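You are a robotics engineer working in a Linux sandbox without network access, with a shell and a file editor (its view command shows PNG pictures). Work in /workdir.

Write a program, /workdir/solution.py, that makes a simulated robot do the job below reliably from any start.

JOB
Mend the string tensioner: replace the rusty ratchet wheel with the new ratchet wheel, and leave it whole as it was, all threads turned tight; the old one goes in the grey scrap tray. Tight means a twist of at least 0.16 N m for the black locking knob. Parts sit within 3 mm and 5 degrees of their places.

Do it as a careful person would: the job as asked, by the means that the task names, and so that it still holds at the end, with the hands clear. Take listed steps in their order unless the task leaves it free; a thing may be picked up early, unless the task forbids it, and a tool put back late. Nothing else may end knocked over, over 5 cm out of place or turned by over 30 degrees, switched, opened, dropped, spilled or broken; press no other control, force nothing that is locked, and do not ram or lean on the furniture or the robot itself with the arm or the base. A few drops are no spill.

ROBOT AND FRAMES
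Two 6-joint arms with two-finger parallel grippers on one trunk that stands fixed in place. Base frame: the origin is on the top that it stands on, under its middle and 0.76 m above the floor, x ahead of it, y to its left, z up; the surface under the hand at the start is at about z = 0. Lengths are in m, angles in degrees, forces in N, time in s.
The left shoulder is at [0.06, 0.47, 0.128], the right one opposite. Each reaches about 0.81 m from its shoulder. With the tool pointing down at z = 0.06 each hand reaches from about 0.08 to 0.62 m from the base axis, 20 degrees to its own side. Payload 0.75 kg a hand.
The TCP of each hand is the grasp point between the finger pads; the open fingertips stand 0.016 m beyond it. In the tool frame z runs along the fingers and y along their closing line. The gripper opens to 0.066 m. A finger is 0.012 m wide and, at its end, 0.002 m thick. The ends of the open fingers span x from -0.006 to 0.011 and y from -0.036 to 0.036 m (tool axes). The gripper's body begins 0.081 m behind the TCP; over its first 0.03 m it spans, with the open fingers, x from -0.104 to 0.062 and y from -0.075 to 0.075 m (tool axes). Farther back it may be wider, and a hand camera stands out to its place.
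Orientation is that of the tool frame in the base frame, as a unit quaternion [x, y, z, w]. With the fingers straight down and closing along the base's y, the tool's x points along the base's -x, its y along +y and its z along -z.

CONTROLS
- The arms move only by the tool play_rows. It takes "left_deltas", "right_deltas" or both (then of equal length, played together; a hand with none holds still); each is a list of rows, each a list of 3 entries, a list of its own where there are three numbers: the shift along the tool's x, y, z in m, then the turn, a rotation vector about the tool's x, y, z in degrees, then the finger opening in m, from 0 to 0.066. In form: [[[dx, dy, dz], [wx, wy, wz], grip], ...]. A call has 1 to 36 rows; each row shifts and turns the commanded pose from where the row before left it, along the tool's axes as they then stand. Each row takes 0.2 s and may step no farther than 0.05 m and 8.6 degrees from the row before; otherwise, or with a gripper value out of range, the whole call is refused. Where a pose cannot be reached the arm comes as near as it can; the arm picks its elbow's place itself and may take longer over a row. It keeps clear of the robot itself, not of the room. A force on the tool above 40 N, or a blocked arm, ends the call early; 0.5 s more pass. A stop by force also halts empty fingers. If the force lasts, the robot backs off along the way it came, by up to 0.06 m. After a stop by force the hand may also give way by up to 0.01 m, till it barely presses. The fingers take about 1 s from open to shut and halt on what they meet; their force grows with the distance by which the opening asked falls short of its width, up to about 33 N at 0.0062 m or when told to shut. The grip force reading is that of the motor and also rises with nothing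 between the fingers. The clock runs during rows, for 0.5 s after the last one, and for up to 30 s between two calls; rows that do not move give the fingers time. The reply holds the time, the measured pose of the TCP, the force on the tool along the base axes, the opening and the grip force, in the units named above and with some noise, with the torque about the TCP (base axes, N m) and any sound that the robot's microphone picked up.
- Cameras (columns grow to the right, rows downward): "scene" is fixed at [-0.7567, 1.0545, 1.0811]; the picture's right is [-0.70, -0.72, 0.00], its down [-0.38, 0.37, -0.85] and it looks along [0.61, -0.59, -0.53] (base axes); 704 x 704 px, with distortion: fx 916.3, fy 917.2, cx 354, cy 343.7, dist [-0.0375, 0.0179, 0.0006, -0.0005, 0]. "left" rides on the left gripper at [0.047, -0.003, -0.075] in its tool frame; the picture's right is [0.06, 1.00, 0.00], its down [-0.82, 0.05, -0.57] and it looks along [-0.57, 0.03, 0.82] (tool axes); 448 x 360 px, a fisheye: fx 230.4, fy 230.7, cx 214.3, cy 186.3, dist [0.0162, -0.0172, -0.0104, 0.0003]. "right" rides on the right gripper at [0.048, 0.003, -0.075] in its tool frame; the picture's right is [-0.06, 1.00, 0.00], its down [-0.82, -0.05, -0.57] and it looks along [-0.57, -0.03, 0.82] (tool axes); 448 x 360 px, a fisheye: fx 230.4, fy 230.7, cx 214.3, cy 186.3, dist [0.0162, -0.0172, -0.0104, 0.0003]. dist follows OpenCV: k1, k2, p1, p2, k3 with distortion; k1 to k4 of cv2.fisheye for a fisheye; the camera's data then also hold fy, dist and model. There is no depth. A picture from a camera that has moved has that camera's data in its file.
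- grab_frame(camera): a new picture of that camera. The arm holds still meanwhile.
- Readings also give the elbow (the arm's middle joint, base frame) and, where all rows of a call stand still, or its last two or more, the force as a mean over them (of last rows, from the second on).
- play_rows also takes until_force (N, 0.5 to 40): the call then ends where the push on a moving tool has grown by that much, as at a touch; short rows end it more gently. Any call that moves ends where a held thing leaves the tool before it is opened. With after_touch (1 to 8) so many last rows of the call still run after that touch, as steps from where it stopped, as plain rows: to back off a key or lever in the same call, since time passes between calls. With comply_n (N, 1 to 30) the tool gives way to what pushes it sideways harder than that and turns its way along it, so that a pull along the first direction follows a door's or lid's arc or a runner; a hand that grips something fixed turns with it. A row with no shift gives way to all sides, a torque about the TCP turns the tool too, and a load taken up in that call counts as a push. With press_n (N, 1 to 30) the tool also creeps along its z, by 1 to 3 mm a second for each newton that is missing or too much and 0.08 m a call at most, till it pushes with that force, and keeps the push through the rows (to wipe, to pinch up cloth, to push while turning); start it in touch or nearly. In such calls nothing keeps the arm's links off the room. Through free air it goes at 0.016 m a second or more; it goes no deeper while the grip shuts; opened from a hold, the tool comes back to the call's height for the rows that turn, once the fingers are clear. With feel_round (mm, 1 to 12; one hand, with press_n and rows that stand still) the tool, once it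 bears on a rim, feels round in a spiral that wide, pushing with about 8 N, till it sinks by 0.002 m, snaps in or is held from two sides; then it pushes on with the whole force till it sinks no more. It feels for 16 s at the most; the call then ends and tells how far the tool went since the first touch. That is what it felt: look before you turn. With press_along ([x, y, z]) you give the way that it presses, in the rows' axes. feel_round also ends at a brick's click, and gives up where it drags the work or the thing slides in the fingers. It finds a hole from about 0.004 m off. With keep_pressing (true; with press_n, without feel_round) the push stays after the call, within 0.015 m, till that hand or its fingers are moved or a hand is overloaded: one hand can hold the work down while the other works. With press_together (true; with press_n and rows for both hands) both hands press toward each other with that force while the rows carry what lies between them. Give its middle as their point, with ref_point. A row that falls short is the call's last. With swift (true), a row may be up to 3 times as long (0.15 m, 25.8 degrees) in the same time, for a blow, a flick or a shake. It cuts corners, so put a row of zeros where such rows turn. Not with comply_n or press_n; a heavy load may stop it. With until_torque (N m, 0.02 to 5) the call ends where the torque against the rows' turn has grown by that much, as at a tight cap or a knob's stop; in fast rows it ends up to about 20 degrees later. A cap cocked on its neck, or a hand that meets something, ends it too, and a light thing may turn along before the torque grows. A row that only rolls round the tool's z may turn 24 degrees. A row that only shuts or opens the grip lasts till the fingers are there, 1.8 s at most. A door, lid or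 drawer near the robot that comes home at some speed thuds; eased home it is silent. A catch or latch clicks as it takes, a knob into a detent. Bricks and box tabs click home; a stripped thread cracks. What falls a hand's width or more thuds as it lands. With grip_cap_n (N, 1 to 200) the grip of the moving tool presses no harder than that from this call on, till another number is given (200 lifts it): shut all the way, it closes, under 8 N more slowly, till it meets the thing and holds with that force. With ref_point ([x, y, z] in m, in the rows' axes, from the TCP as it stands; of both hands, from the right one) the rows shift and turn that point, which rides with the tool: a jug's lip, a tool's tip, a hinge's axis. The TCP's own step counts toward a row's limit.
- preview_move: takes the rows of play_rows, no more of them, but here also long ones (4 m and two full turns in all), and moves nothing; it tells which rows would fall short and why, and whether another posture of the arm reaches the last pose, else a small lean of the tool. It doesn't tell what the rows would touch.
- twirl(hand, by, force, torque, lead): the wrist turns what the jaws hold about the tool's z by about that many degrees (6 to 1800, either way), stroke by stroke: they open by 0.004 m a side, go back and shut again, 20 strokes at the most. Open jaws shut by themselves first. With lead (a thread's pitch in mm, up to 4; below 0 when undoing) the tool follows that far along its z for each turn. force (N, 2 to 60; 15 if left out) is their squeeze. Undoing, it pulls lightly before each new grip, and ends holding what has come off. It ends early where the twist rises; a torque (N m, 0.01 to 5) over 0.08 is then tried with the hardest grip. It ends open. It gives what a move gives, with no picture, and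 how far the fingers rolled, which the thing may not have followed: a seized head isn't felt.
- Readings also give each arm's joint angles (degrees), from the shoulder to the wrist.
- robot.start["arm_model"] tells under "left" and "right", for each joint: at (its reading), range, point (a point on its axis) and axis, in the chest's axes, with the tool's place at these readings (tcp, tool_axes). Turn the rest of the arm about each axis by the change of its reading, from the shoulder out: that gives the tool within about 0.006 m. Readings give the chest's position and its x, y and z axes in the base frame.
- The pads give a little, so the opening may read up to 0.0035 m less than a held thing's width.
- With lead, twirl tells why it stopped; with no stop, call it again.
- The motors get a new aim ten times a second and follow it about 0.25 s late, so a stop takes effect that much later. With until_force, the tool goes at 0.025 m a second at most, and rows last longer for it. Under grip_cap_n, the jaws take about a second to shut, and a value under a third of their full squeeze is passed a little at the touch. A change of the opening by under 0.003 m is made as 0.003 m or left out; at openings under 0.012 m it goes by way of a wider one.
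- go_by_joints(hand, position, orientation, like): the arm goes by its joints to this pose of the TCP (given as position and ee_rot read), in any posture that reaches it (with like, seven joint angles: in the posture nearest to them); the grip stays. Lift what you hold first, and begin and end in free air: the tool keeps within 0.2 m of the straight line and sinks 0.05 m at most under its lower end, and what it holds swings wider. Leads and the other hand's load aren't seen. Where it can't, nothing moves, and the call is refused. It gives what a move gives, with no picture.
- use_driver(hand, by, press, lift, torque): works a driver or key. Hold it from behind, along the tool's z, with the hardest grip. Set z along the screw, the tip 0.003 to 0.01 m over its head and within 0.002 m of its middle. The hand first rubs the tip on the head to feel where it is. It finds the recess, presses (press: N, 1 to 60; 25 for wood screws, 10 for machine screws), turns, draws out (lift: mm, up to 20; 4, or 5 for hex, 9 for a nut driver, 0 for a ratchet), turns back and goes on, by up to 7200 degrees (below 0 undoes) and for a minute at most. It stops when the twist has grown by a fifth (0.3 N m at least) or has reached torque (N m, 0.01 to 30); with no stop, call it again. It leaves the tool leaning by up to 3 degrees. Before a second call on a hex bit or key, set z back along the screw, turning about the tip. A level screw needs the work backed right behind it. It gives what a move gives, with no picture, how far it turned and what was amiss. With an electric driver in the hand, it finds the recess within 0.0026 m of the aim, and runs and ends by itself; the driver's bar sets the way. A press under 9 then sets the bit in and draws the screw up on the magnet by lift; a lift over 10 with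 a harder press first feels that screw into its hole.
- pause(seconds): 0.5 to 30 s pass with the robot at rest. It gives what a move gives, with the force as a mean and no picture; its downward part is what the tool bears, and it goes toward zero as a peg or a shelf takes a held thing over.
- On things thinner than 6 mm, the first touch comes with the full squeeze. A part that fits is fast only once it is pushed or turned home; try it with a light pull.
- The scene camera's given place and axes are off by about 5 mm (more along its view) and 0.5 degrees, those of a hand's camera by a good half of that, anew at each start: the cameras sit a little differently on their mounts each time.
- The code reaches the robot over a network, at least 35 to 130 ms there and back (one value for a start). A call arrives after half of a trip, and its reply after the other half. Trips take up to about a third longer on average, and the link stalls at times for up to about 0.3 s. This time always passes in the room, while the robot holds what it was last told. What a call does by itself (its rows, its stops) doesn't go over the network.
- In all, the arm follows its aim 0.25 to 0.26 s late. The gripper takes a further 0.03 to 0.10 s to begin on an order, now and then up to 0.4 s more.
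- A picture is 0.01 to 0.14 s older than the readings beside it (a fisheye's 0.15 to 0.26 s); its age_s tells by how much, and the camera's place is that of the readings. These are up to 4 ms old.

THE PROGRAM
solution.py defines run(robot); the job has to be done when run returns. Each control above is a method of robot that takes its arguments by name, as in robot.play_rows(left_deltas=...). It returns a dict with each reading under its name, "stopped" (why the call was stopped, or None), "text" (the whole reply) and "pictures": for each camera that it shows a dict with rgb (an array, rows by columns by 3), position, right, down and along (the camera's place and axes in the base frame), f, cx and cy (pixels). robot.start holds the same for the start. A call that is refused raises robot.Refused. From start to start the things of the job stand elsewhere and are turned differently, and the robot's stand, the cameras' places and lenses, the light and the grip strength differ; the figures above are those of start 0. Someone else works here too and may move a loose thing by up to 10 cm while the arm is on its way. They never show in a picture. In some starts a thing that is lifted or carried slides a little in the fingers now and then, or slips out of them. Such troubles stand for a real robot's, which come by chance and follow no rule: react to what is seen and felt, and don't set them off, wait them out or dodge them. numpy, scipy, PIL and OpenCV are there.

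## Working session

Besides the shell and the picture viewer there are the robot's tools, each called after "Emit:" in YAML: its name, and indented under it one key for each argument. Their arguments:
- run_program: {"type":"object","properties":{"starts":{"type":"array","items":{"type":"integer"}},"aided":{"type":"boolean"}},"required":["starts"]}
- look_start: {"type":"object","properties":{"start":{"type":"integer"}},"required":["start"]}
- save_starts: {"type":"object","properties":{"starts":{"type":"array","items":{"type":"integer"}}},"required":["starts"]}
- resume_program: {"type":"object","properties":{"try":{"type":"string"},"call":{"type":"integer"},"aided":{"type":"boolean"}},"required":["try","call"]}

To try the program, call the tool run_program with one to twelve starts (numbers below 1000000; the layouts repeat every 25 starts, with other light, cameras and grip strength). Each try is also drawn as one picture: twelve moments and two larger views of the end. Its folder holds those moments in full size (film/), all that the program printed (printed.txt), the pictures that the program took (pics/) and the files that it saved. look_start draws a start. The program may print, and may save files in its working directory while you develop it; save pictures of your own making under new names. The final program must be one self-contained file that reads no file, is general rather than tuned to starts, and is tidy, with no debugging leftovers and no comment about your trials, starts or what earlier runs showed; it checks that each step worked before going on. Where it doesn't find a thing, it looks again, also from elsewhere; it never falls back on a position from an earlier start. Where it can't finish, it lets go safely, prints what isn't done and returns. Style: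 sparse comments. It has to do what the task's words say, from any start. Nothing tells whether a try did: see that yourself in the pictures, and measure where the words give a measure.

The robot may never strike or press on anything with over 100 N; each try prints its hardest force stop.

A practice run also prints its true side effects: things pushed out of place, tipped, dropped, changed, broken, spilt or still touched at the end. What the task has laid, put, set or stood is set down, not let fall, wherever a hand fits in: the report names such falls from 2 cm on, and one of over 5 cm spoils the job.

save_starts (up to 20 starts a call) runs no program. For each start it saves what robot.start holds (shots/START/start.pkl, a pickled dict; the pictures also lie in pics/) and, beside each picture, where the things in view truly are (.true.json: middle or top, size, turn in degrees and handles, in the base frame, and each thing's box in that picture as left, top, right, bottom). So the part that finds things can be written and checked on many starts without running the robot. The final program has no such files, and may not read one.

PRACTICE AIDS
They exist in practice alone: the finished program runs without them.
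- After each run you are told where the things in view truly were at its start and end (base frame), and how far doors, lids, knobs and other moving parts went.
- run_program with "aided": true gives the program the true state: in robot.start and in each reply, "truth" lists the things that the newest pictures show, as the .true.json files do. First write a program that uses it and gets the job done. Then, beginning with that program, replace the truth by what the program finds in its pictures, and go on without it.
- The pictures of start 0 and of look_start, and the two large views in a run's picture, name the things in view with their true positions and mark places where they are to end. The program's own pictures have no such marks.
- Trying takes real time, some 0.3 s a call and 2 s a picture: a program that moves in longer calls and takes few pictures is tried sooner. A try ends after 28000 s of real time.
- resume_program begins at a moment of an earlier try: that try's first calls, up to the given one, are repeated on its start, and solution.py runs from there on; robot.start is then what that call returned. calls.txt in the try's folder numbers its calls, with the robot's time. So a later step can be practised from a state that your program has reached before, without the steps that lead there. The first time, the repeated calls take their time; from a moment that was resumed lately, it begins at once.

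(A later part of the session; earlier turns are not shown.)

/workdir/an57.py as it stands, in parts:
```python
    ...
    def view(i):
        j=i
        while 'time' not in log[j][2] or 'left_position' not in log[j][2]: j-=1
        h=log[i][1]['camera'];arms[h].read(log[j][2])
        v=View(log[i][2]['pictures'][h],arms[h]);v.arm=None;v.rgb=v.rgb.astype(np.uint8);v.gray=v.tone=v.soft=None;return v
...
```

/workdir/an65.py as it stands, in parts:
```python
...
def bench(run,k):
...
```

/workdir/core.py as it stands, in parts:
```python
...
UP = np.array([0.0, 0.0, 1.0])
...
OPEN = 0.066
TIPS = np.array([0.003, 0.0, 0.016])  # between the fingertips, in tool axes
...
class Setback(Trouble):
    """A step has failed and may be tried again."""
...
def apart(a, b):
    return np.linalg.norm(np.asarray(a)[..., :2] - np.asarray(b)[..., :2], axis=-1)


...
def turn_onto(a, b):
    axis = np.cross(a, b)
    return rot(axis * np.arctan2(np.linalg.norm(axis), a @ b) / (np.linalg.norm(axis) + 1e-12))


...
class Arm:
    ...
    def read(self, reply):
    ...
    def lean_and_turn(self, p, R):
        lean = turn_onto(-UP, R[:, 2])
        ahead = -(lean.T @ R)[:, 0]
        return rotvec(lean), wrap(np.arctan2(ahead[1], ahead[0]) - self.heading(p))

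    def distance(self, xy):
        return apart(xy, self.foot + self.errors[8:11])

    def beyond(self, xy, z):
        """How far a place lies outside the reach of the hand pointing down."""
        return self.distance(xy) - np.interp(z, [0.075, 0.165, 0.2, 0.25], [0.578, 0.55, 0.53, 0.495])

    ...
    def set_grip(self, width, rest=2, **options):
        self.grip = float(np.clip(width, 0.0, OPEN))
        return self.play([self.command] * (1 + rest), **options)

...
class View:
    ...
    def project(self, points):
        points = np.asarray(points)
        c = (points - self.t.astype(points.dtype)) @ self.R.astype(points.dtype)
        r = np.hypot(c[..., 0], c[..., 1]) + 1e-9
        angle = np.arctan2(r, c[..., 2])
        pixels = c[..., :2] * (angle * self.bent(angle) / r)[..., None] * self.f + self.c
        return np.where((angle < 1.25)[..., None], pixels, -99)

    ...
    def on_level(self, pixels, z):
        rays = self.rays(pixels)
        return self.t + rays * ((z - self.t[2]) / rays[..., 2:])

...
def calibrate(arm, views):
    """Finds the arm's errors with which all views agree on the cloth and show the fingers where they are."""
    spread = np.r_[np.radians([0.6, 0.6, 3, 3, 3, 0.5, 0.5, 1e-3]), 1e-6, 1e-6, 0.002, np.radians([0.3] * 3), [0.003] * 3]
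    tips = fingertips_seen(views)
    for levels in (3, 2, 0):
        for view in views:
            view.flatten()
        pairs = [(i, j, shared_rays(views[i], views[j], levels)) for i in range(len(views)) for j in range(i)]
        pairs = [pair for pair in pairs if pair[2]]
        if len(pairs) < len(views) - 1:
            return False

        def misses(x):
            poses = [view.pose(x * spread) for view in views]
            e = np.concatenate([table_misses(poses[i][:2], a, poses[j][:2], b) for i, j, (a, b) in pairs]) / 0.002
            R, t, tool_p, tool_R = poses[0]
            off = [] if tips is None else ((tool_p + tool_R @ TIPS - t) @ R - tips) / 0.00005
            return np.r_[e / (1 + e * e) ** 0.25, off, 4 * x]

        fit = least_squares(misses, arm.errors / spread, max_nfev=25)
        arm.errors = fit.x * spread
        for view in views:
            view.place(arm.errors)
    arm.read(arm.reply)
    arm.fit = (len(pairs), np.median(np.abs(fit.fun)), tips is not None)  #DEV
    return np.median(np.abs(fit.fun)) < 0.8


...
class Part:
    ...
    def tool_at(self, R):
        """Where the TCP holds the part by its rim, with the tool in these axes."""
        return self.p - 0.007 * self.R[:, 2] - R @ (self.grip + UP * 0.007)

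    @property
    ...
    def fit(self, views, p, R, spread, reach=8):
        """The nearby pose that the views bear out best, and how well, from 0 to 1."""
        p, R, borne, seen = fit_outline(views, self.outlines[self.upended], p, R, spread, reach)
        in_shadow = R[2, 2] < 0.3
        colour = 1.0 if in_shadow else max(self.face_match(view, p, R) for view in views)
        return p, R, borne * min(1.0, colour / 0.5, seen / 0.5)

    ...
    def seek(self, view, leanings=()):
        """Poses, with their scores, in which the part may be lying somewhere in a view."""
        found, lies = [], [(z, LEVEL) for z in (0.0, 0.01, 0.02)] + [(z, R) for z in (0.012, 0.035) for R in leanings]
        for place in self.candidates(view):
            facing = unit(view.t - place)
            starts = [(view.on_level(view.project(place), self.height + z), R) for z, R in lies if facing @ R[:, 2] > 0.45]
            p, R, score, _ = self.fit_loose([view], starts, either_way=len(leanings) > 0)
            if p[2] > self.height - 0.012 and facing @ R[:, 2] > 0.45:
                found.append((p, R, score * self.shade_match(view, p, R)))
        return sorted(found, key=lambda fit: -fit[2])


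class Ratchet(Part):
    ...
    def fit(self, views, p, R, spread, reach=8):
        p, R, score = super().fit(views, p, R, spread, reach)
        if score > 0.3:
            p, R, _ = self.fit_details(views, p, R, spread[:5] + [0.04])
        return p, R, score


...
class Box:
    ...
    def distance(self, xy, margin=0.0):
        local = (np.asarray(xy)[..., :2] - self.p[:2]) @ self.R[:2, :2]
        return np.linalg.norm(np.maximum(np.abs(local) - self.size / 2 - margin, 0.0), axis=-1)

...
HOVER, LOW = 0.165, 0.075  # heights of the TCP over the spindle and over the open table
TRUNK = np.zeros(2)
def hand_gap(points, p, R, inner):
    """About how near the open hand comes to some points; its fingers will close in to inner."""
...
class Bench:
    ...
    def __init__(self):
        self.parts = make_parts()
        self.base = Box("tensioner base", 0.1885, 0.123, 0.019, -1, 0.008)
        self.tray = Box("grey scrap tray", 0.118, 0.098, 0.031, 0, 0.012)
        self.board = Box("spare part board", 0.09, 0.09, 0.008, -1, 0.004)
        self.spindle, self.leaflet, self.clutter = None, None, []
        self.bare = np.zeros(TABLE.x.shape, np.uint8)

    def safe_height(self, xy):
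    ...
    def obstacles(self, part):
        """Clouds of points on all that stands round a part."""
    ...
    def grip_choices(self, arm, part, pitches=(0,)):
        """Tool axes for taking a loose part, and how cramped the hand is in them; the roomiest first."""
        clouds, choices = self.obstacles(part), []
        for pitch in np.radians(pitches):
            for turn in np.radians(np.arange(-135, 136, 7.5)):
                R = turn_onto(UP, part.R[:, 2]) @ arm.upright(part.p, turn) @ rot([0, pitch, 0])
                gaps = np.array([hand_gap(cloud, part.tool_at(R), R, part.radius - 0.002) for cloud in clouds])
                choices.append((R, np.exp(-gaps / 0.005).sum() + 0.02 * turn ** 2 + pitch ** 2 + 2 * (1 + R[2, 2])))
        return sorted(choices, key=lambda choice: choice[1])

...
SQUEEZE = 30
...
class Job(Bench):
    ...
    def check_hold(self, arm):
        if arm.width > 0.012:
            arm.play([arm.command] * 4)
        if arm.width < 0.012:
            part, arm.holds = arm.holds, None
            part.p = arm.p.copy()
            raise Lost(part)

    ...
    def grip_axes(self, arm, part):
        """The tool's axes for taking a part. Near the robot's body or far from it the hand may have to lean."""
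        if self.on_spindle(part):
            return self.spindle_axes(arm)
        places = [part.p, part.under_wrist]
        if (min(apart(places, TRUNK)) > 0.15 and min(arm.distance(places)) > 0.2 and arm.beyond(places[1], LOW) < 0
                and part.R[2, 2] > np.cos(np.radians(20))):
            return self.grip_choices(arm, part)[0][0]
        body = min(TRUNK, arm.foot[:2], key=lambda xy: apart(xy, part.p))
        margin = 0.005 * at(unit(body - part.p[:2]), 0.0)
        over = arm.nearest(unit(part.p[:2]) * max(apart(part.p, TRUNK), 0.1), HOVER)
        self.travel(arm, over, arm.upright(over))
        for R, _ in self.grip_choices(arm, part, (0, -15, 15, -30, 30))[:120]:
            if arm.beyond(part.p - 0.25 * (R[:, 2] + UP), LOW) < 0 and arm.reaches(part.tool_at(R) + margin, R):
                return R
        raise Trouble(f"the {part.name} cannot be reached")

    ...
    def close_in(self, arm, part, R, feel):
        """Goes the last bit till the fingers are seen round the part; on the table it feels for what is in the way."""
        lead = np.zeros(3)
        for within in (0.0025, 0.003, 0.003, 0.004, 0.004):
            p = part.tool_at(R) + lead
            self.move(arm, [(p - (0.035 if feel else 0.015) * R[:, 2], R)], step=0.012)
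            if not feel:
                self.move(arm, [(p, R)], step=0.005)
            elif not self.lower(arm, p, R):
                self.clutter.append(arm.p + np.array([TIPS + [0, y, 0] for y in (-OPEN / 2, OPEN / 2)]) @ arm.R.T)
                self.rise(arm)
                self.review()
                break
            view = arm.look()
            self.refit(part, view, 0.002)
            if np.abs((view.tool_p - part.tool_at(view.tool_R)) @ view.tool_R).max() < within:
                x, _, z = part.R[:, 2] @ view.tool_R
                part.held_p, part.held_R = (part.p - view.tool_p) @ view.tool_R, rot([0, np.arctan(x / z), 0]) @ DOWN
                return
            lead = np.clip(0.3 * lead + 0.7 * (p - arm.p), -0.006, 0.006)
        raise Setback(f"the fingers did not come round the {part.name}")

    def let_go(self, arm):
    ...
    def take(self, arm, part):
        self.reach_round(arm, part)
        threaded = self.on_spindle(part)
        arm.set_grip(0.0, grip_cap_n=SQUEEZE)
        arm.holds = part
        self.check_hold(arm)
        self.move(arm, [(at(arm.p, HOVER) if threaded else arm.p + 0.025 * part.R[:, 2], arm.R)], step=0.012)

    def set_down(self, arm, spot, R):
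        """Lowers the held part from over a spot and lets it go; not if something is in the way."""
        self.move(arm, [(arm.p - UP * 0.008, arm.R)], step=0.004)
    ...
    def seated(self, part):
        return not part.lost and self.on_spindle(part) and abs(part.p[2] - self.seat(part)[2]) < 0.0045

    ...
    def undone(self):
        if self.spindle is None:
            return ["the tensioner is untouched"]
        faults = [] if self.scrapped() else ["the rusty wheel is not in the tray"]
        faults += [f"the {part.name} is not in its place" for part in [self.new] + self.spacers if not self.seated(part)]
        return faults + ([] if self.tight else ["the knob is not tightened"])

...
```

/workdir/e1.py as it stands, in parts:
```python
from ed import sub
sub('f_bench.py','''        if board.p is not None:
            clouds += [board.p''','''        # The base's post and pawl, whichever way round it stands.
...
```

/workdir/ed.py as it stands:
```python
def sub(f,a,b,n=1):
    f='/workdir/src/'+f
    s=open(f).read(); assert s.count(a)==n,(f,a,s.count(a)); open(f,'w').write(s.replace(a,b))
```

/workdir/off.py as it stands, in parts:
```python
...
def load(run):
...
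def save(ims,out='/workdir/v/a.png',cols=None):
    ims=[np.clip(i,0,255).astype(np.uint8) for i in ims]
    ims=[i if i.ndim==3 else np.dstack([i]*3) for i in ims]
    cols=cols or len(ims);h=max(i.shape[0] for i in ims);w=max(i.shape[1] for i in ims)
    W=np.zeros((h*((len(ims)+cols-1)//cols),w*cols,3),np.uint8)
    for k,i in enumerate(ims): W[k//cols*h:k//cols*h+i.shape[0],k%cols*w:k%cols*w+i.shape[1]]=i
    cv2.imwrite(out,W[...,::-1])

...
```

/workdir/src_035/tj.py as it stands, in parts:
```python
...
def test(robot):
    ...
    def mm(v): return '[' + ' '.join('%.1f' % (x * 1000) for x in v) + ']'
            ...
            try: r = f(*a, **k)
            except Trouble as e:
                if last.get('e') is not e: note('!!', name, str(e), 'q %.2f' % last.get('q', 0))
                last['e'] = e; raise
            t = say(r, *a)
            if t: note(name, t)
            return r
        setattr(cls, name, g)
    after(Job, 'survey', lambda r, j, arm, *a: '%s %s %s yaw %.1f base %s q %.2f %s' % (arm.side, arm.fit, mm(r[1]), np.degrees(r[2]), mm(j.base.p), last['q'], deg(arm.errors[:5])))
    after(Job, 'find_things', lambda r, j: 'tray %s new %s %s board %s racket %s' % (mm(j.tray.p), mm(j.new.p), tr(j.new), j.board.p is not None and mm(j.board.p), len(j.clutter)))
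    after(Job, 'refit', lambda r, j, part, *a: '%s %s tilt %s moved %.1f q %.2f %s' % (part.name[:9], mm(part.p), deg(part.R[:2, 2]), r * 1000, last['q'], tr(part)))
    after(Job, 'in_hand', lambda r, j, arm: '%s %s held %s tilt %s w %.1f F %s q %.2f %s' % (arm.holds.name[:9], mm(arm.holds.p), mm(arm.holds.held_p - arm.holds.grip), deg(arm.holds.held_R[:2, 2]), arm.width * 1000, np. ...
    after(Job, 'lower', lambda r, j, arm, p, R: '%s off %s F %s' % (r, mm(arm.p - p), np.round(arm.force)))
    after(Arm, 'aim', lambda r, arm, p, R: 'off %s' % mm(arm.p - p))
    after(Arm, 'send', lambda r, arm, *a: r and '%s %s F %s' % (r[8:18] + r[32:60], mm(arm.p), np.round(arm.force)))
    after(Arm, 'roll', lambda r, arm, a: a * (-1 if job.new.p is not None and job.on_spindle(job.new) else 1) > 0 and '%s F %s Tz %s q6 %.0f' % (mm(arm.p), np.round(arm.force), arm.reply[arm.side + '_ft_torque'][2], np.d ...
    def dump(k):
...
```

```bash
cd /workdir && grep -n -v -E "roll|aim|=====" runs/037_start1006/notes.txt | sed -n '/search rusty/,$p' | cut -c1-170 | head -60
```

```text
58:194   363 search rusty ratchet wheel [135.5 -103.2 46.0] T[148.0 -106.0 40.0] t25
59:194   363 recover ok
60:200   370 refit rusty rat [135.6 -103.3 45.7] tilt [-22.3 11.1] moved 0.4 q 0.64 T[148.0 -106.0 40.0] t25
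61:203   374 send in row 6 (he force on the tool changed [134.2 -110.1 66.2] F [-1.  0.  3.]
62:205   376 send in row 4 (he force on the tool changed [136.2 -109.4 59.5] F [ 1. -0.  2.]
63:207   378 send in row 4 (he force on the tool changed [137.8 -109.7 53.3] F [ 1. -0.  2.]
64:207   378 lower True off [2.6 -5.3 3.4] F [ 1. -0.  2.]
65:208   378 refit rusty rat [135.6 -103.3 45.7] tilt [-22.2 11.1] moved 0.1 q 0.58 T[148.0 -106.0 40.0] t25
66:211   383 send in row 2 (he force on the tool changed [129.1 -106.6 79.7] F [-0.  0.  3.]
67:213   384 send in row 3 (he force on the tool changed [131.4 -108.1 73.7] F [-1. -1.  2.]
68:215   387 send in row 3 (he force on the tool changed [132.9 -109.3 67.2] F [-0.  0.  2.]
69:217   389 send in row 4 (he force on the tool changed [135.6 -107.9 60.0] F [1. 0. 3.]
70:219   391 send in row 3 (he force on the tool changed [137.1 -108.7 55.4] F [1. 0. 3.]
71:221   393 send in row 4 (he force on the tool changed [137.3 -109.0 50.3] F [-0. -1.  1.]
72:221   393 lower True off [4.0 -8.4 2.9] F [-0. -1.  1.]
73:222   393 refit rusty rat [135.6 -103.5 45.7] tilt [-22.0 11.0] moved 0.3 q 0.56 T[148.0 -106.0 40.0] t25
74:225   397 send in row 2 (he force on the tool changed [126.4 -107.2 81.4] F [-0. -1.  3.]
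75:227   399 send in row 3 (he force on the tool changed [126.8 -107.5 80.1] F [-0. -0.  3.]
76:229   401 send in row 3 (he force on the tool changed [126.7 -107.7 78.8] F [ 0. -0.  2.]
77:229   401 lower False off [-5.1 -9.0 31.7] F [ 0. -0.  2.]
78:236   413 confirm rusty rat [135.6 -103.5 45.7] True q 0.65 T[148.0 -106.0 39.0] t25
79:244   428 confirm new ratch [216.4 272.7 27.2] True q 0.60 T[227.0 272.0 15.0] t0
80:252   441 confirm brass dru [302.2 -174.8 14.8] True q 0.65 T[311.0 -177.0 7.0] t0
81:258   450 confirm blue drum [218.7 -202.6 14.0] True q 0.78 T[227.0 -205.0 7.0] t0
82:264   459 confirm white nyl [61.5 -242.3 16.1] True q 0.82 T[70.0 -244.0 8.0] t0
83:270   469 confirm red hand  [191.4 -291.0 18.8] True q 0.71 T[199.0 -293.0 9.0] t0
84:276   478 confirm black loc [118.7 -234.8 25.5] True q 0.66 T[127.0 -236.0 13.0] t0
85:276   478 !! close_in the fingers did not come round the rusty ratchet wheel q 0.66
86:277   479 recover ok
87:283   487 refit rusty rat [135.3 -103.1 45.8] tilt [-22.3 11.0] moved 0.1 q 0.63 T[148.0 -106.0 39.0] t25
88:286   491 send in row 8 (he force on the tool changed [136.2 -108.7 60.2] F [ 1. -1.  3.]
89:288   493 send in row 4 (he force on the tool changed [138.3 -108.7 52.6] F [-1. -1.  3.]
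90:288   493 lower True off [3.4 -4.2 2.6] F [-1. -1.  3.]
91:289   493 refit rusty rat [135.2 -103.4 45.8] tilt [-22.2 10.9] moved 0.3 q 0.60 T[148.0 -106.0 39.0] t25
92:292   498 send in row 5 (he force on the tool changed [132.5 -107.5 64.9] F [-0. -0.  3.]
93:294   500 send in row 3 (he force on the tool changed [133.8 -108.0 60.1] F [ 0. -1.  3.]
94:296   502 send in row 3 (he force on the tool changed [135.5 -107.9 55.5] F [0. 0. 3.]
95:298   504 send in row 5 (he force on the tool changed [136.1 -107.7 48.9] F [ 0. -1.  3.]
96:298   504 lower True off [3.6 -5.9 0.8] F [ 0. -1.  3.]
97:299   504 refit rusty rat [135.4 -103.6 45.7] tilt [-22.2 11.1] moved 0.3 q 0.56 T[148.0 -106.0 39.0] t25
98:302   508 send in row 3 (he force on the tool changed [127.4 -106.8 81.7] F [ 0. -0.  4.]
99:304   510 send in row 3 (he force on the tool changed [127.2 -107.0 79.6] F [-0.  1.  3.]
100:306   513 send in row 4 (he force on the tool changed [132.2 -106.9 69.0] F [-0.  0.  3.]
101:308   515 send in row 4 (he force on the tool changed [135.4 -106.3 60.7] F [0. 1. 3.]
102:310   517 send in row 3 (he force on the tool changed [136.1 -107.7 57.0] F [-0. -0.  2.]
103:312   519 send in row 4 (he force on the tool changed [136.7 -108.0 51.9] F [0. 0. 3.]
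104:312   519 lower True off [4.9 -8.1 3.2] F [0. 0. 3.]
105:313   519 refit rusty rat [135.3 -103.2 45.6] tilt [-22.1 10.9] moved 0.4 q 0.58 T[148.0 -106.0 39.0] t25
106:316   523 send in row 1 (he force on the tool changed [126.8 -106.3 79.5] F [-0. -2.  4.]
107:318   525 send in row 3 (he force on the tool changed [126.7 -106.8 78.7] F [0. 0. 2.]
108:320   527 send in row 3 (he force on the tool changed [126.6 -107.1 77.3] F [-1.  1.  2.]
109:320   527 lower False off [-3.9 -8.6 30.1] F [-1.  1.  2.]
110:327   539 confirm rusty rat [135.3 -103.2 45.6] True q 0.66 T[148.0 -106.0 39.0] t25
111:335   554 confirm new ratch [215.1 273.7 23.5] True q 0.60 T[227.0 272.0 15.0] t0
112:343   567 confirm brass dru [302.1 -175.0 14.4] True q 0.64 T[311.0 -177.0 7.0] t0
113:349   577 confirm blue drum [218.8 -202.5 14.3] True q 0.79 T[227.0 -205.0 7.0] t0
114:355   586 confirm white nyl [61.2 -243.0 16.2] True q 0.84 T[70.0 -244.0 8.0] t0
115:361   596 confirm red hand  [191.0 -291.5 20.0] True q 0.73 T[199.0 -293.0 9.0] t0
116:367   605 confirm black loc [118.6 -234.9 25.5] True q 0.63 T[127.0 -236.0 13.0] t0
117:367   605 !! close_in the fingers did not come round the rusty ratchet wheel q 0.63
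```

```bash
cd /workdir && cat > an67.py <<'EOF'
from an65 import *
for d in sorted(glob.glob('runs/03[47]_*')):
    run=d[5:]
    try:
        b,arms=bench(run,6); out=[]
    except IndexError as e: continue
    for i in (1,2,3,4,5,6):
        part=b.parts[i]; arm=min(arms.values(),key=lambda a:a.distance(part.p))
        out.append('%.2f'%b.grip_choices(arm,part)[0][1])
    print(run,*out)
EOF
python3 an67.py; python3 an65.py
```

```text
034_start1000 0.39 1.02 2.95 0.57 0.54 0.10
034_start1001 0.84 0.60 1.12 0.58 0.38 0.10
034_start1002 0.75 0.54 0.64 0.48 0.42 0.11
034_start1003 2.19 0.80 0.59 0.45 0.42 0.14
034_start1004 0.19 1.10 0.60 0.57 0.39 0.08
034_start1007 2.41 1.52 0.69 0.56 0.55 0.14
034_start1013 0.24 0.83 0.57 0.50 0.42 0.15
034_start1015 0.68 0.72 0.56 0.52 0.35 0.17
037_start1005 0.68 0.72 0.54 1.26 0.42 0.09
037_start1007 1.38 1.30 0.72 0.64 0.45 0.13
037_start1008 0.38 0.92 0.70 0.47 0.41 0.10
037_start1009 0.19 0.76 0.61 0.48 0.42 0.10
037_start1010 0.21 0.99 0.56 0.53 0.37 0.09
037_start1011 0.61 0.72 0.96 0.68 0.40 0.10
037_start1012 0.53 0.66 0.80 0.52 0.44 0.10
037_start1014 0.24 0.83 0.62 0.45 0.34 0.09
037_start1016 0.35 0.81 0.68 0.46 0.45 0.10
037_start1007 [-4.52 48.58]
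  cost 26.48 back [-0. -0.] turn 23 {9: -15, 12: 3, 14: -1, 17: -7} 20
  cost 27.37 back [-0. -0.] turn 15 {9: -16, 12: 3, 14: 4, 17: -6} 20
  cost 30.73 back [-0. -0.] turn 30 {9: -16, 12: 3, 14: -7, 17: -7} 20
  cost 33.19 back [-0. -0.] turn -15 {3: 5, 9: -17, 12: 3, 17: 0} 20

  cost 3.55 back [0.32 0.38] turn -22 {3: 3, 12: 1, 14: 4, 17: 0} 20
  cost 3.78 back [0.11 0.23] turn -7 {3: 11, 9: 2, 12: 1, 14: 9, 17: -3} 20
  cost 3.87 back [0.37 0.34] turn -30 {3: -1, 9: 11, 12: 1, 14: 6, 17: 2} 20
  cost 3.90 back [0.27 0.42] turn -15 {3: 6, 12: 1, 14: 2, 17: -2} 20

037_start1006 [-18.85 -38.41]
  cost 5.38 back [-0.39  0.19] turn -98 {9: -5, 10: -4, 12: 9, 15: 8} 20
  cost 6.49 back [-0.39  0.19] turn -105 {9: -8, 10: 1, 12: 10, 15: 10} 20
  cost 6.99 back [-0.39  0.19] turn -112 {9: -9, 10: 5, 12: 9} 20
  cost 9.08 back [-0.39  0.19] turn -120 {9: -10, 10: 6, 12: 7, 16: 12} 20

  cost 1.12 back [-0.1  -0.23] turn 48 {9: 7, 12: 6, 16: 9} 20
  cost 1.17 back [-0.05 -0.19] turn 55 {9: 4, 12: 8, 16: 11} 20
  cost 1.20 back [-0.1  -0.23] turn -132 {9: 7, 12: 6, 16: 9} 20
  cost 1.24 back [-0.05 -0.19] turn -125 {9: 4, 12: 8, 16: 11} 20

037_start1008 [  29.28 -214.9 ]
  cost 4.99 back [0.25 0.17] turn 0 {2: 11, 8: 7, 11: 1, 13: -6} 20
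  cost 5.05 back [0.25 0.17] turn 120 {2: -2, 5: 5, 8: 2, 13: -4} 20
  cost 5.06 back [0.25 0.17] turn 105 {2: 0, 5: 7, 8: 1, 13: -5} 20
  cost 5.10 back [0.25 0.17] turn 113 {2: -2, 5: 5, 8: 2, 13: -4} 20

  cost 3.25 back [ 0.12 -0.05] turn 14 {2: 6, 8: 6, 13: -5} 20
  cost 3.37 back [ 0.15 -0.07] turn 21 {2: 3, 8: 5, 11: 7, 13: -4} 20
  cost 3.53 back [ 0.05 -0.3 ] turn 20 {2: 3, 8: 4, 13: -4} 20
  cost 3.64 back [-0.01 -0.27] turn 13 {2: 5, 8: 4, 13: -5} 20
```

```bash
cd /workdir && cat > an68.py <<'EOF'
from an65 import *
run='037_start1006'
b,arms=bench(run,5);part=b.parts[0];part.p=np.array((135.6,-103.3,45.7))/1000;n=np.radians((-22.3,11.1));part.R=turn_onto(UP,np.r_[n,np.sqrt(1-n@n)])
st,log=pickle.load(open(f'runs/{run}/log.pkl','rb'));arm=arms['right']
print('spindle',b.spindle,'yaw',np.degrees(b.base.yaw))
for i in range(194,230):
    name,k,r=log[i]
    if name=='preview_move': print(i+1,r['text'][:250]);continue
    if 'time' in r and name!='grab_frame':
        arm.read(r);lean,turn=arm.lean_and_turn(arm.p,arm.R)
        g=np.array([hand_gap(cl,arm.p,arm.R,.03) for cl in b.obstacles(part)])
        print(i+1,name[:5],arm.p*1000,'back',-arm.R[:2,2],'turn %.0f'%np.degrees(turn),{j:round(x*1000) for j,x in enumerate(g) if x<.012},np.round(np.degrees(arm.q)),arm.force,r['right_ft_torque'])
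save([log[i-1][2]['pictures']['right']['rgb'] for i in (200,208,222)])
EOF
python3 an68.py
```

```text
spindle [ 0.15 -0.06] yaw 104.57414969193344
195 play_ [ 135.68 -103.21  165.44] back [-0.01 -0.  ] turn 0 {} [79.  4. 98. -2. 76. -1.] [1.1 8.  1.9] [-0.12, 0.03, 0.02]
196 go_by [ 136.09 -103.39  165.44] back [-0.01 -0.  ] turn 0 {} [79.  4. 98. -2. 76. -1.] [-0.7  5.5 -0.7] [0.01, 0.02, -0.01]
197 every row is in reach
198 play_ [ 128.43 -114.2    99.67] back [-0.13 -0.2 ] turn 48 {} [ 83.  -1. 119.  -9.  48. -41.] [0.2 1.1 3.5] [-0.24, 0.07, -0.08]
199 go_by [ 128.46 -114.05   98.34] back [-0.13 -0.2 ] turn 48 {} [ 83.  -1. 119.  -9.  48. -41.] [1.8 1.  3.1] [-0.19, 0.04, -0.05]
201 play_ [ 130.66 -110.97   84.06] back [-0.13 -0.2 ] turn 48 {} [ 82.   1. 120.  -9.  45. -41.] [-0.23  1.21  4.21] [-0.23, -0.03, -0.02]
202 play_ [ 134.42 -109.61   66.5 ] back [-0.13 -0.18] turn 48 {16: 12} [ 82.   3. 120.  -9.  43. -41.] [-0.1 -2.5 -3.8] [0.24, -0.03, 0.04]
203 go_by [ 134.23 -110.1    66.23] back [-0.13 -0.18] turn 48 {16: 12} [ 82.   3. 120.  -9.  43. -41.] [-0.7  0.2  2.9] [-0.04, 0.04, -0.01]
204 play_ [ 136.24 -109.33   59.8 ] back [-0.13 -0.18] turn 48 {16: 10} [ 81.   4. 120. -10.  42. -40.] [ 0.9 -2.5 -2.4] [0.21, -0.04, 0.0]
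205 go_by [ 136.17 -109.44   59.53] back [-0.13 -0.18] turn 48 {16: 10} [ 81.   4. 120. -10.  42. -40.] [ 0.6 -0.1  2.4] [0.05, 0.04, -0.04]
206 play_ [ 137.74 -109.11   53.69] back [-0.13 -0.18] turn 47 {9: 10, 12: 10, 16: 10} [ 81.   5. 121. -10.  41. -39.] [-0.5 -3.6 -3.7] [0.2, -0.07, 0.07]
207 go_by [ 137.78 -109.7    53.29] back [-0.13 -0.18] turn 47 {9: 9, 12: 10, 16: 9} [ 81.   5. 121. -10.  41. -39.] [ 0.9 -0.1  2.5] [-0.09, -0.02, 0.02]
209 play_ [ 128.72 -107.39   81.31] back [-0.13 -0.2 ] turn 47 {9: 9} [ 83.   2. 119.  -9.  45. -41.] [ 0.2  -0.25 -6.16] [0.27, -0.03, 0.04]
210 play_ [ 129.12 -106.69   80.02] back [-0.13 -0.2 ] turn 47 {9: 9} [ 83.   2. 119. -10.  45. -40.] [-0.5 -2.9 -2.4] [0.1, -0.07, 0.04]
211 go_by [ 129.08 -106.58   79.7 ] back [-0.13 -0.2 ] turn 47 {9: 9} [ 83.   2. 119.  -9.  45. -40.] [-0.1  0.1  2.9] [0.15, 0.02, 0.0]
212 play_ [ 131.52 -108.25   73.77] back [-0.13 -0.19] turn 47 {9: 12} [ 82.   3. 119. -10.  45. -39.] [ 0.  -4.5 -2.8] [0.24, -0.09, 0.05]
213 go_by [ 131.44 -108.12   73.66] back [-0.13 -0.19] turn 47 {9: 12} [ 82.   3. 119. -10.  44. -40.] [-0.7 -1.   2.1] [0.08, 0.04, -0.04]
214 play_ [ 132.95 -109.27   67.38] back [-0.13 -0.17] turn 46 {} [ 82.   4. 119. -10.  44. -39.] [-0.6 -5.4 -2.7] [0.21, -0.06, 0.03]
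215 go_by [ 132.86 -109.28   67.21] back [-0.13 -0.17] turn 46 {} [ 82.   4. 119. -10.  44. -39.] [-0.2  0.3  2.5] [0.03, -0.01, -0.01]
216 play_ [ 135.89 -107.79   60.3 ] back [-0.13 -0.18] turn 46 {16: 11} [ 82.   4. 120. -10.  43. -38.] [ 0.4 -0.6 -2.5] [0.22, -0.07, 0.1]
217 go_by [ 135.59 -107.89   60.03] back [-0.13 -0.18] turn 46 {16: 11} [ 82.   4. 120. -10.  43. -38.] [0.7 0.3 3.1] [0.0, 0.0, 0.0]
218 play_ [ 137.23 -108.52   55.73] back [-0.13 -0.18] turn 46 {9: 11, 12: 12, 16: 10} [ 82.   5. 120. -10.  42. -38.] [ 0.9 -3.3 -2.4] [0.23, -0.01, 0.04]
219 go_by [ 137.1  -108.71   55.41] back [-0.13 -0.17] turn 46 {9: 11, 12: 12, 16: 10} [ 81.   5. 120. -10.  42. -38.] [0.8 0.3 3. ] [0.05, -0.03, -0.01]
220 play_ [ 137.27 -109.31   50.46] back [-0.13 -0.17] turn 46 {9: 6, 12: 7, 16: 8} [ 81.   6. 121. -10.  41. -38.] [ 1.1 -4.  -3.6] [0.23, -0.03, 0.06]
221 go_by [ 137.26 -109.03   50.28] back [-0.13 -0.17] turn 46 {9: 6, 12: 7, 16: 9} [ 81.   6. 121. -10.  41. -38.] [-0.3 -0.7  1.3] [0.19, -0.03, 0.01]
223 play_ [ 126.53 -106.98   81.53] back [-0.13 -0.19] turn 47 {9: 8} [ 83.   2. 119. -10.  45. -39.] [ 1.34 -1.58 -6.38] [0.27, 0.03, -0.05]
224 play_ [ 126.44 -107.12   81.6 ] back [-0.13 -0.19] turn 47 {9: 8} [ 83.   2. 119.  -9.  46. -40.] [-0.2 -3.5 -1.2] [0.27, -0.06, 0.08]
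225 go_by [ 126.43 -107.22   81.42] back [-0.13 -0.19] turn 47 {9: 8} [ 83.   2. 119.  -9.  46. -40.] [-0.4 -0.6  2.6] [0.05, 0.05, 0.03]
226 play_ [ 126.55 -107.46   80.3 ] back [-0.13 -0.19] turn 46 {9: 8} [ 83.   2. 119.  -9.  46. -39.] [-1.5 -4.1 -1.8] [0.26, -0.05, 0.01]
227 go_by [ 126.76 -107.48   80.13] back [-0.13 -0.19] turn 46 {9: 9} [ 83.   2. 119. -10.  45. -39.] [-0.5 -0.4  2.7] [0.04, -0.05, 0.0]
228 play_ [ 126.66 -107.57   79.03] back [-0.13 -0.19] turn 46 {9: 9, 10: 12} [ 83.   2. 119. -10.  45. -39.] [-1.  -4.  -2.6] [0.25, -0.03, 0.03]
229 go_by [ 126.66 -107.68   78.76] back [-0.13 -0.19] turn 46 {9: 9, 10: 12} [ 83.   2. 119. -10.  45. -38.] [ 0.2 -0.3  2.2] [0.04, 0.02, -0.01]
230 play_ [ 126.58 -107.34  165.01] back [-0.13 -0.19] turn 45 {} [ 83.  -4. 108.  -8.  62. -41.] [ 0.19  0.44 -5.65] [0.25, -0.05, 0.02]
```

View /workdir/v/a.png

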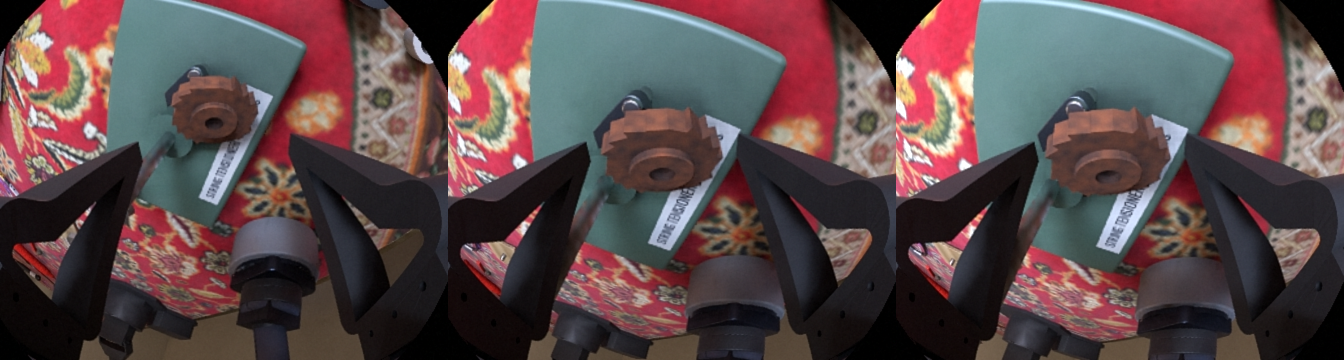

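```bash
cd /workdir && python3 - <<'EOF'
from ed import sub
sub('f_bench.py','''        self.spindle, self.leaflet, self.clutter = None, None, []
''','''        self.spindle, self.leaflet, self.clutter = None, None, []
        self.balked = []  # places and tool axes at which a part could not be taken
''')
sub('f_bench.py','''        clouds, choices = self.obstacles(part), []
''','''        clouds, choices = self.obstacles(part), []
        balked = [R for p, R in self.balked if apart(p, part.p) < 0.015]
''')
sub('f_bench.py','''                choices.append((R, np.exp(-gaps / 0.005).sum() + 0.02 * turn ** 2 + pitch ** 2 + 2 * (1 + R[2, 2])))
''','''                cramp = np.exp(-gaps / 0.005).sum() + 0.02 * turn ** 2 + pitch ** 2 + 2 * (1 + R[2, 2])
                cramp += sum(4 * np.exp(10 * (abs(R[:, 1] @ old[:, 1]) + R[:, 2] @ old[:, 2] - 2)) for old in balked)
                choices.append((R, cramp))
''')
sub('g_job.py','''                self.clutter.append(arm.p + np.array([TIPS + [0, y, 0] for y in (-OPEN / 2, OPEN / 2)]) @ arm.R.T)
''','')
sub('g_job.py','''        raise Setback(f"the fingers did not come round the {part.name}")
''','''        self.balked.append((part.p, R))
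        raise Setback(f"the fingers did not come round the {part.name}")
''')
sub('g_job.py','''        """The tool's axes for taking a part. Near the robot's body or far from it the hand may have to lean."""
''','''        """The tool's axes for taking a part. The hand may have to lean where room or reach is short."""
''')
sub('g_job.py','''        if (min(apart(places, TRUNK)) > 0.15 and min(arm.distance(places)) > 0.2 and arm.beyond(places[1], LOW) < 0
                and part.R[2, 2] > np.cos(np.radians(20))):
            return self.grip_choices(arm, part)[0][0]
''','''        R, cramp = self.grip_choices(arm, part)[0]
        if (min(apart(places, TRUNK)) > 0.15 and min(arm.distance(places)) > 0.2 and arm.beyond(places[1], LOW) < 0
                and part.R[2, 2] > np.cos(np.radians(20)) and cramp < 4):
            return R
''')
sub('g_job.py','''        arm.set_grip(0.0, grip_cap_n=SQUEEZE)
        arm.holds = part
        self.check_hold(arm)
''','''        arm.set_grip(0.0, grip_cap_n=SQUEEZE)
        if arm.width > 2 * part.radius + 0.002 and not threaded:
            self.balked.append((part.p, arm.R))
            raise Setback(f"the fingers have caught something beside the {part.name}")
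        arm.holds = part
        self.check_hold(arm)
''')
sub('e_things.py','''        return self.p - 0.007 * self.R[:, 2] - R @ (self.grip + UP * 0.007)
''','''        depth = 0.007 - 0.004 * abs(self.R[:, 2] @ R[:, 0])
        return self.p - depth * self.R[:, 2] - R @ (self.grip + UP * 0.007)
''')
# tidy
sub('d_calibrate.py','''    spread = np.r_[np.radians([0.6, 0.6, 3, 3, 3, 0.5, 0.5, 1e-3]), 1e-6, 1e-6, 0.002, np.radians([0.3] * 3), [0.003] * 3]
''','''    spread = np.r_[np.radians([0.6, 0.6, 3, 3, 3, 0.5, 0.5, 1e-3]), 1e-6, 1e-6, 0.002,
                   np.radians([0.3] * 3), [0.003] * 3]
''')
sub('d_calibrate.py','''    arm.fit = (len(pairs), np.median(np.abs(fit.fun)), tips is not None)  #DEV
''','')
sub('tj.py',"(arm.side, arm.fit, mm(r[1])","(arm.side, '', mm(r[1])")
sub('e_things.py','''            starts = [(view.on_level(view.project(place), self.height + z), R) for z, R in lies if facing @ R[:, 2] > 0.45]
''','''            starts = [(view.on_level(view.project(place), self.height + z), R)
                      for z, R in lies if facing @ R[:, 2] > 0.45]
''')
sub('g_job.py','''        faults += [f"the {part.name} is not in its place" for part in [self.new] + self.spacers if not self.seated(part)]
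''','''        faults += [f"the {part.name} is not in place" for part in [self.new] + self.spacers if not self.seated(part)]
''')
EOF
./mk.sh tj tf; awk 'length>120{print FILENAME": "FNR": "length}' core.py; python3 -m pyflakes core.py 2>&1 | head; python3 an65.py | head -12
```

```text
python3.13: No module named pyflakes
037_start1007 [-4.52 48.58]
  cost 26.48 back [-0. -0.] turn 23 {9: -15, 12: 3, 14: -1, 17: -7} 20
  cost 27.37 back [-0. -0.] turn 15 {9: -16, 12: 3, 14: 4, 17: -6} 20
  cost 30.73 back [-0. -0.] turn 30 {9: -16, 12: 3, 14: -7, 17: -7} 20
  cost 33.19 back [-0. -0.] turn -15 {3: 5, 9: -17, 12: 3, 17: 0} 20

  cost 3.39 back [0.32 0.38] turn -22 {3: 2, 12: 2, 14: 5, 17: 0} 20
  cost 3.61 back [0.27 0.42] turn -15 {3: 6, 12: 2, 14: 3, 17: -2} 20
  cost 3.69 back [0.11 0.23] turn -7 {3: 10, 9: 2, 12: 2, 14: 9, 17: -3} 20
  cost 3.83 back [0.37 0.34] turn -30 {3: -2, 9: 10, 12: 2, 14: 8, 17: 2} 20

037_start1006 [-18.85 -38.41]
```

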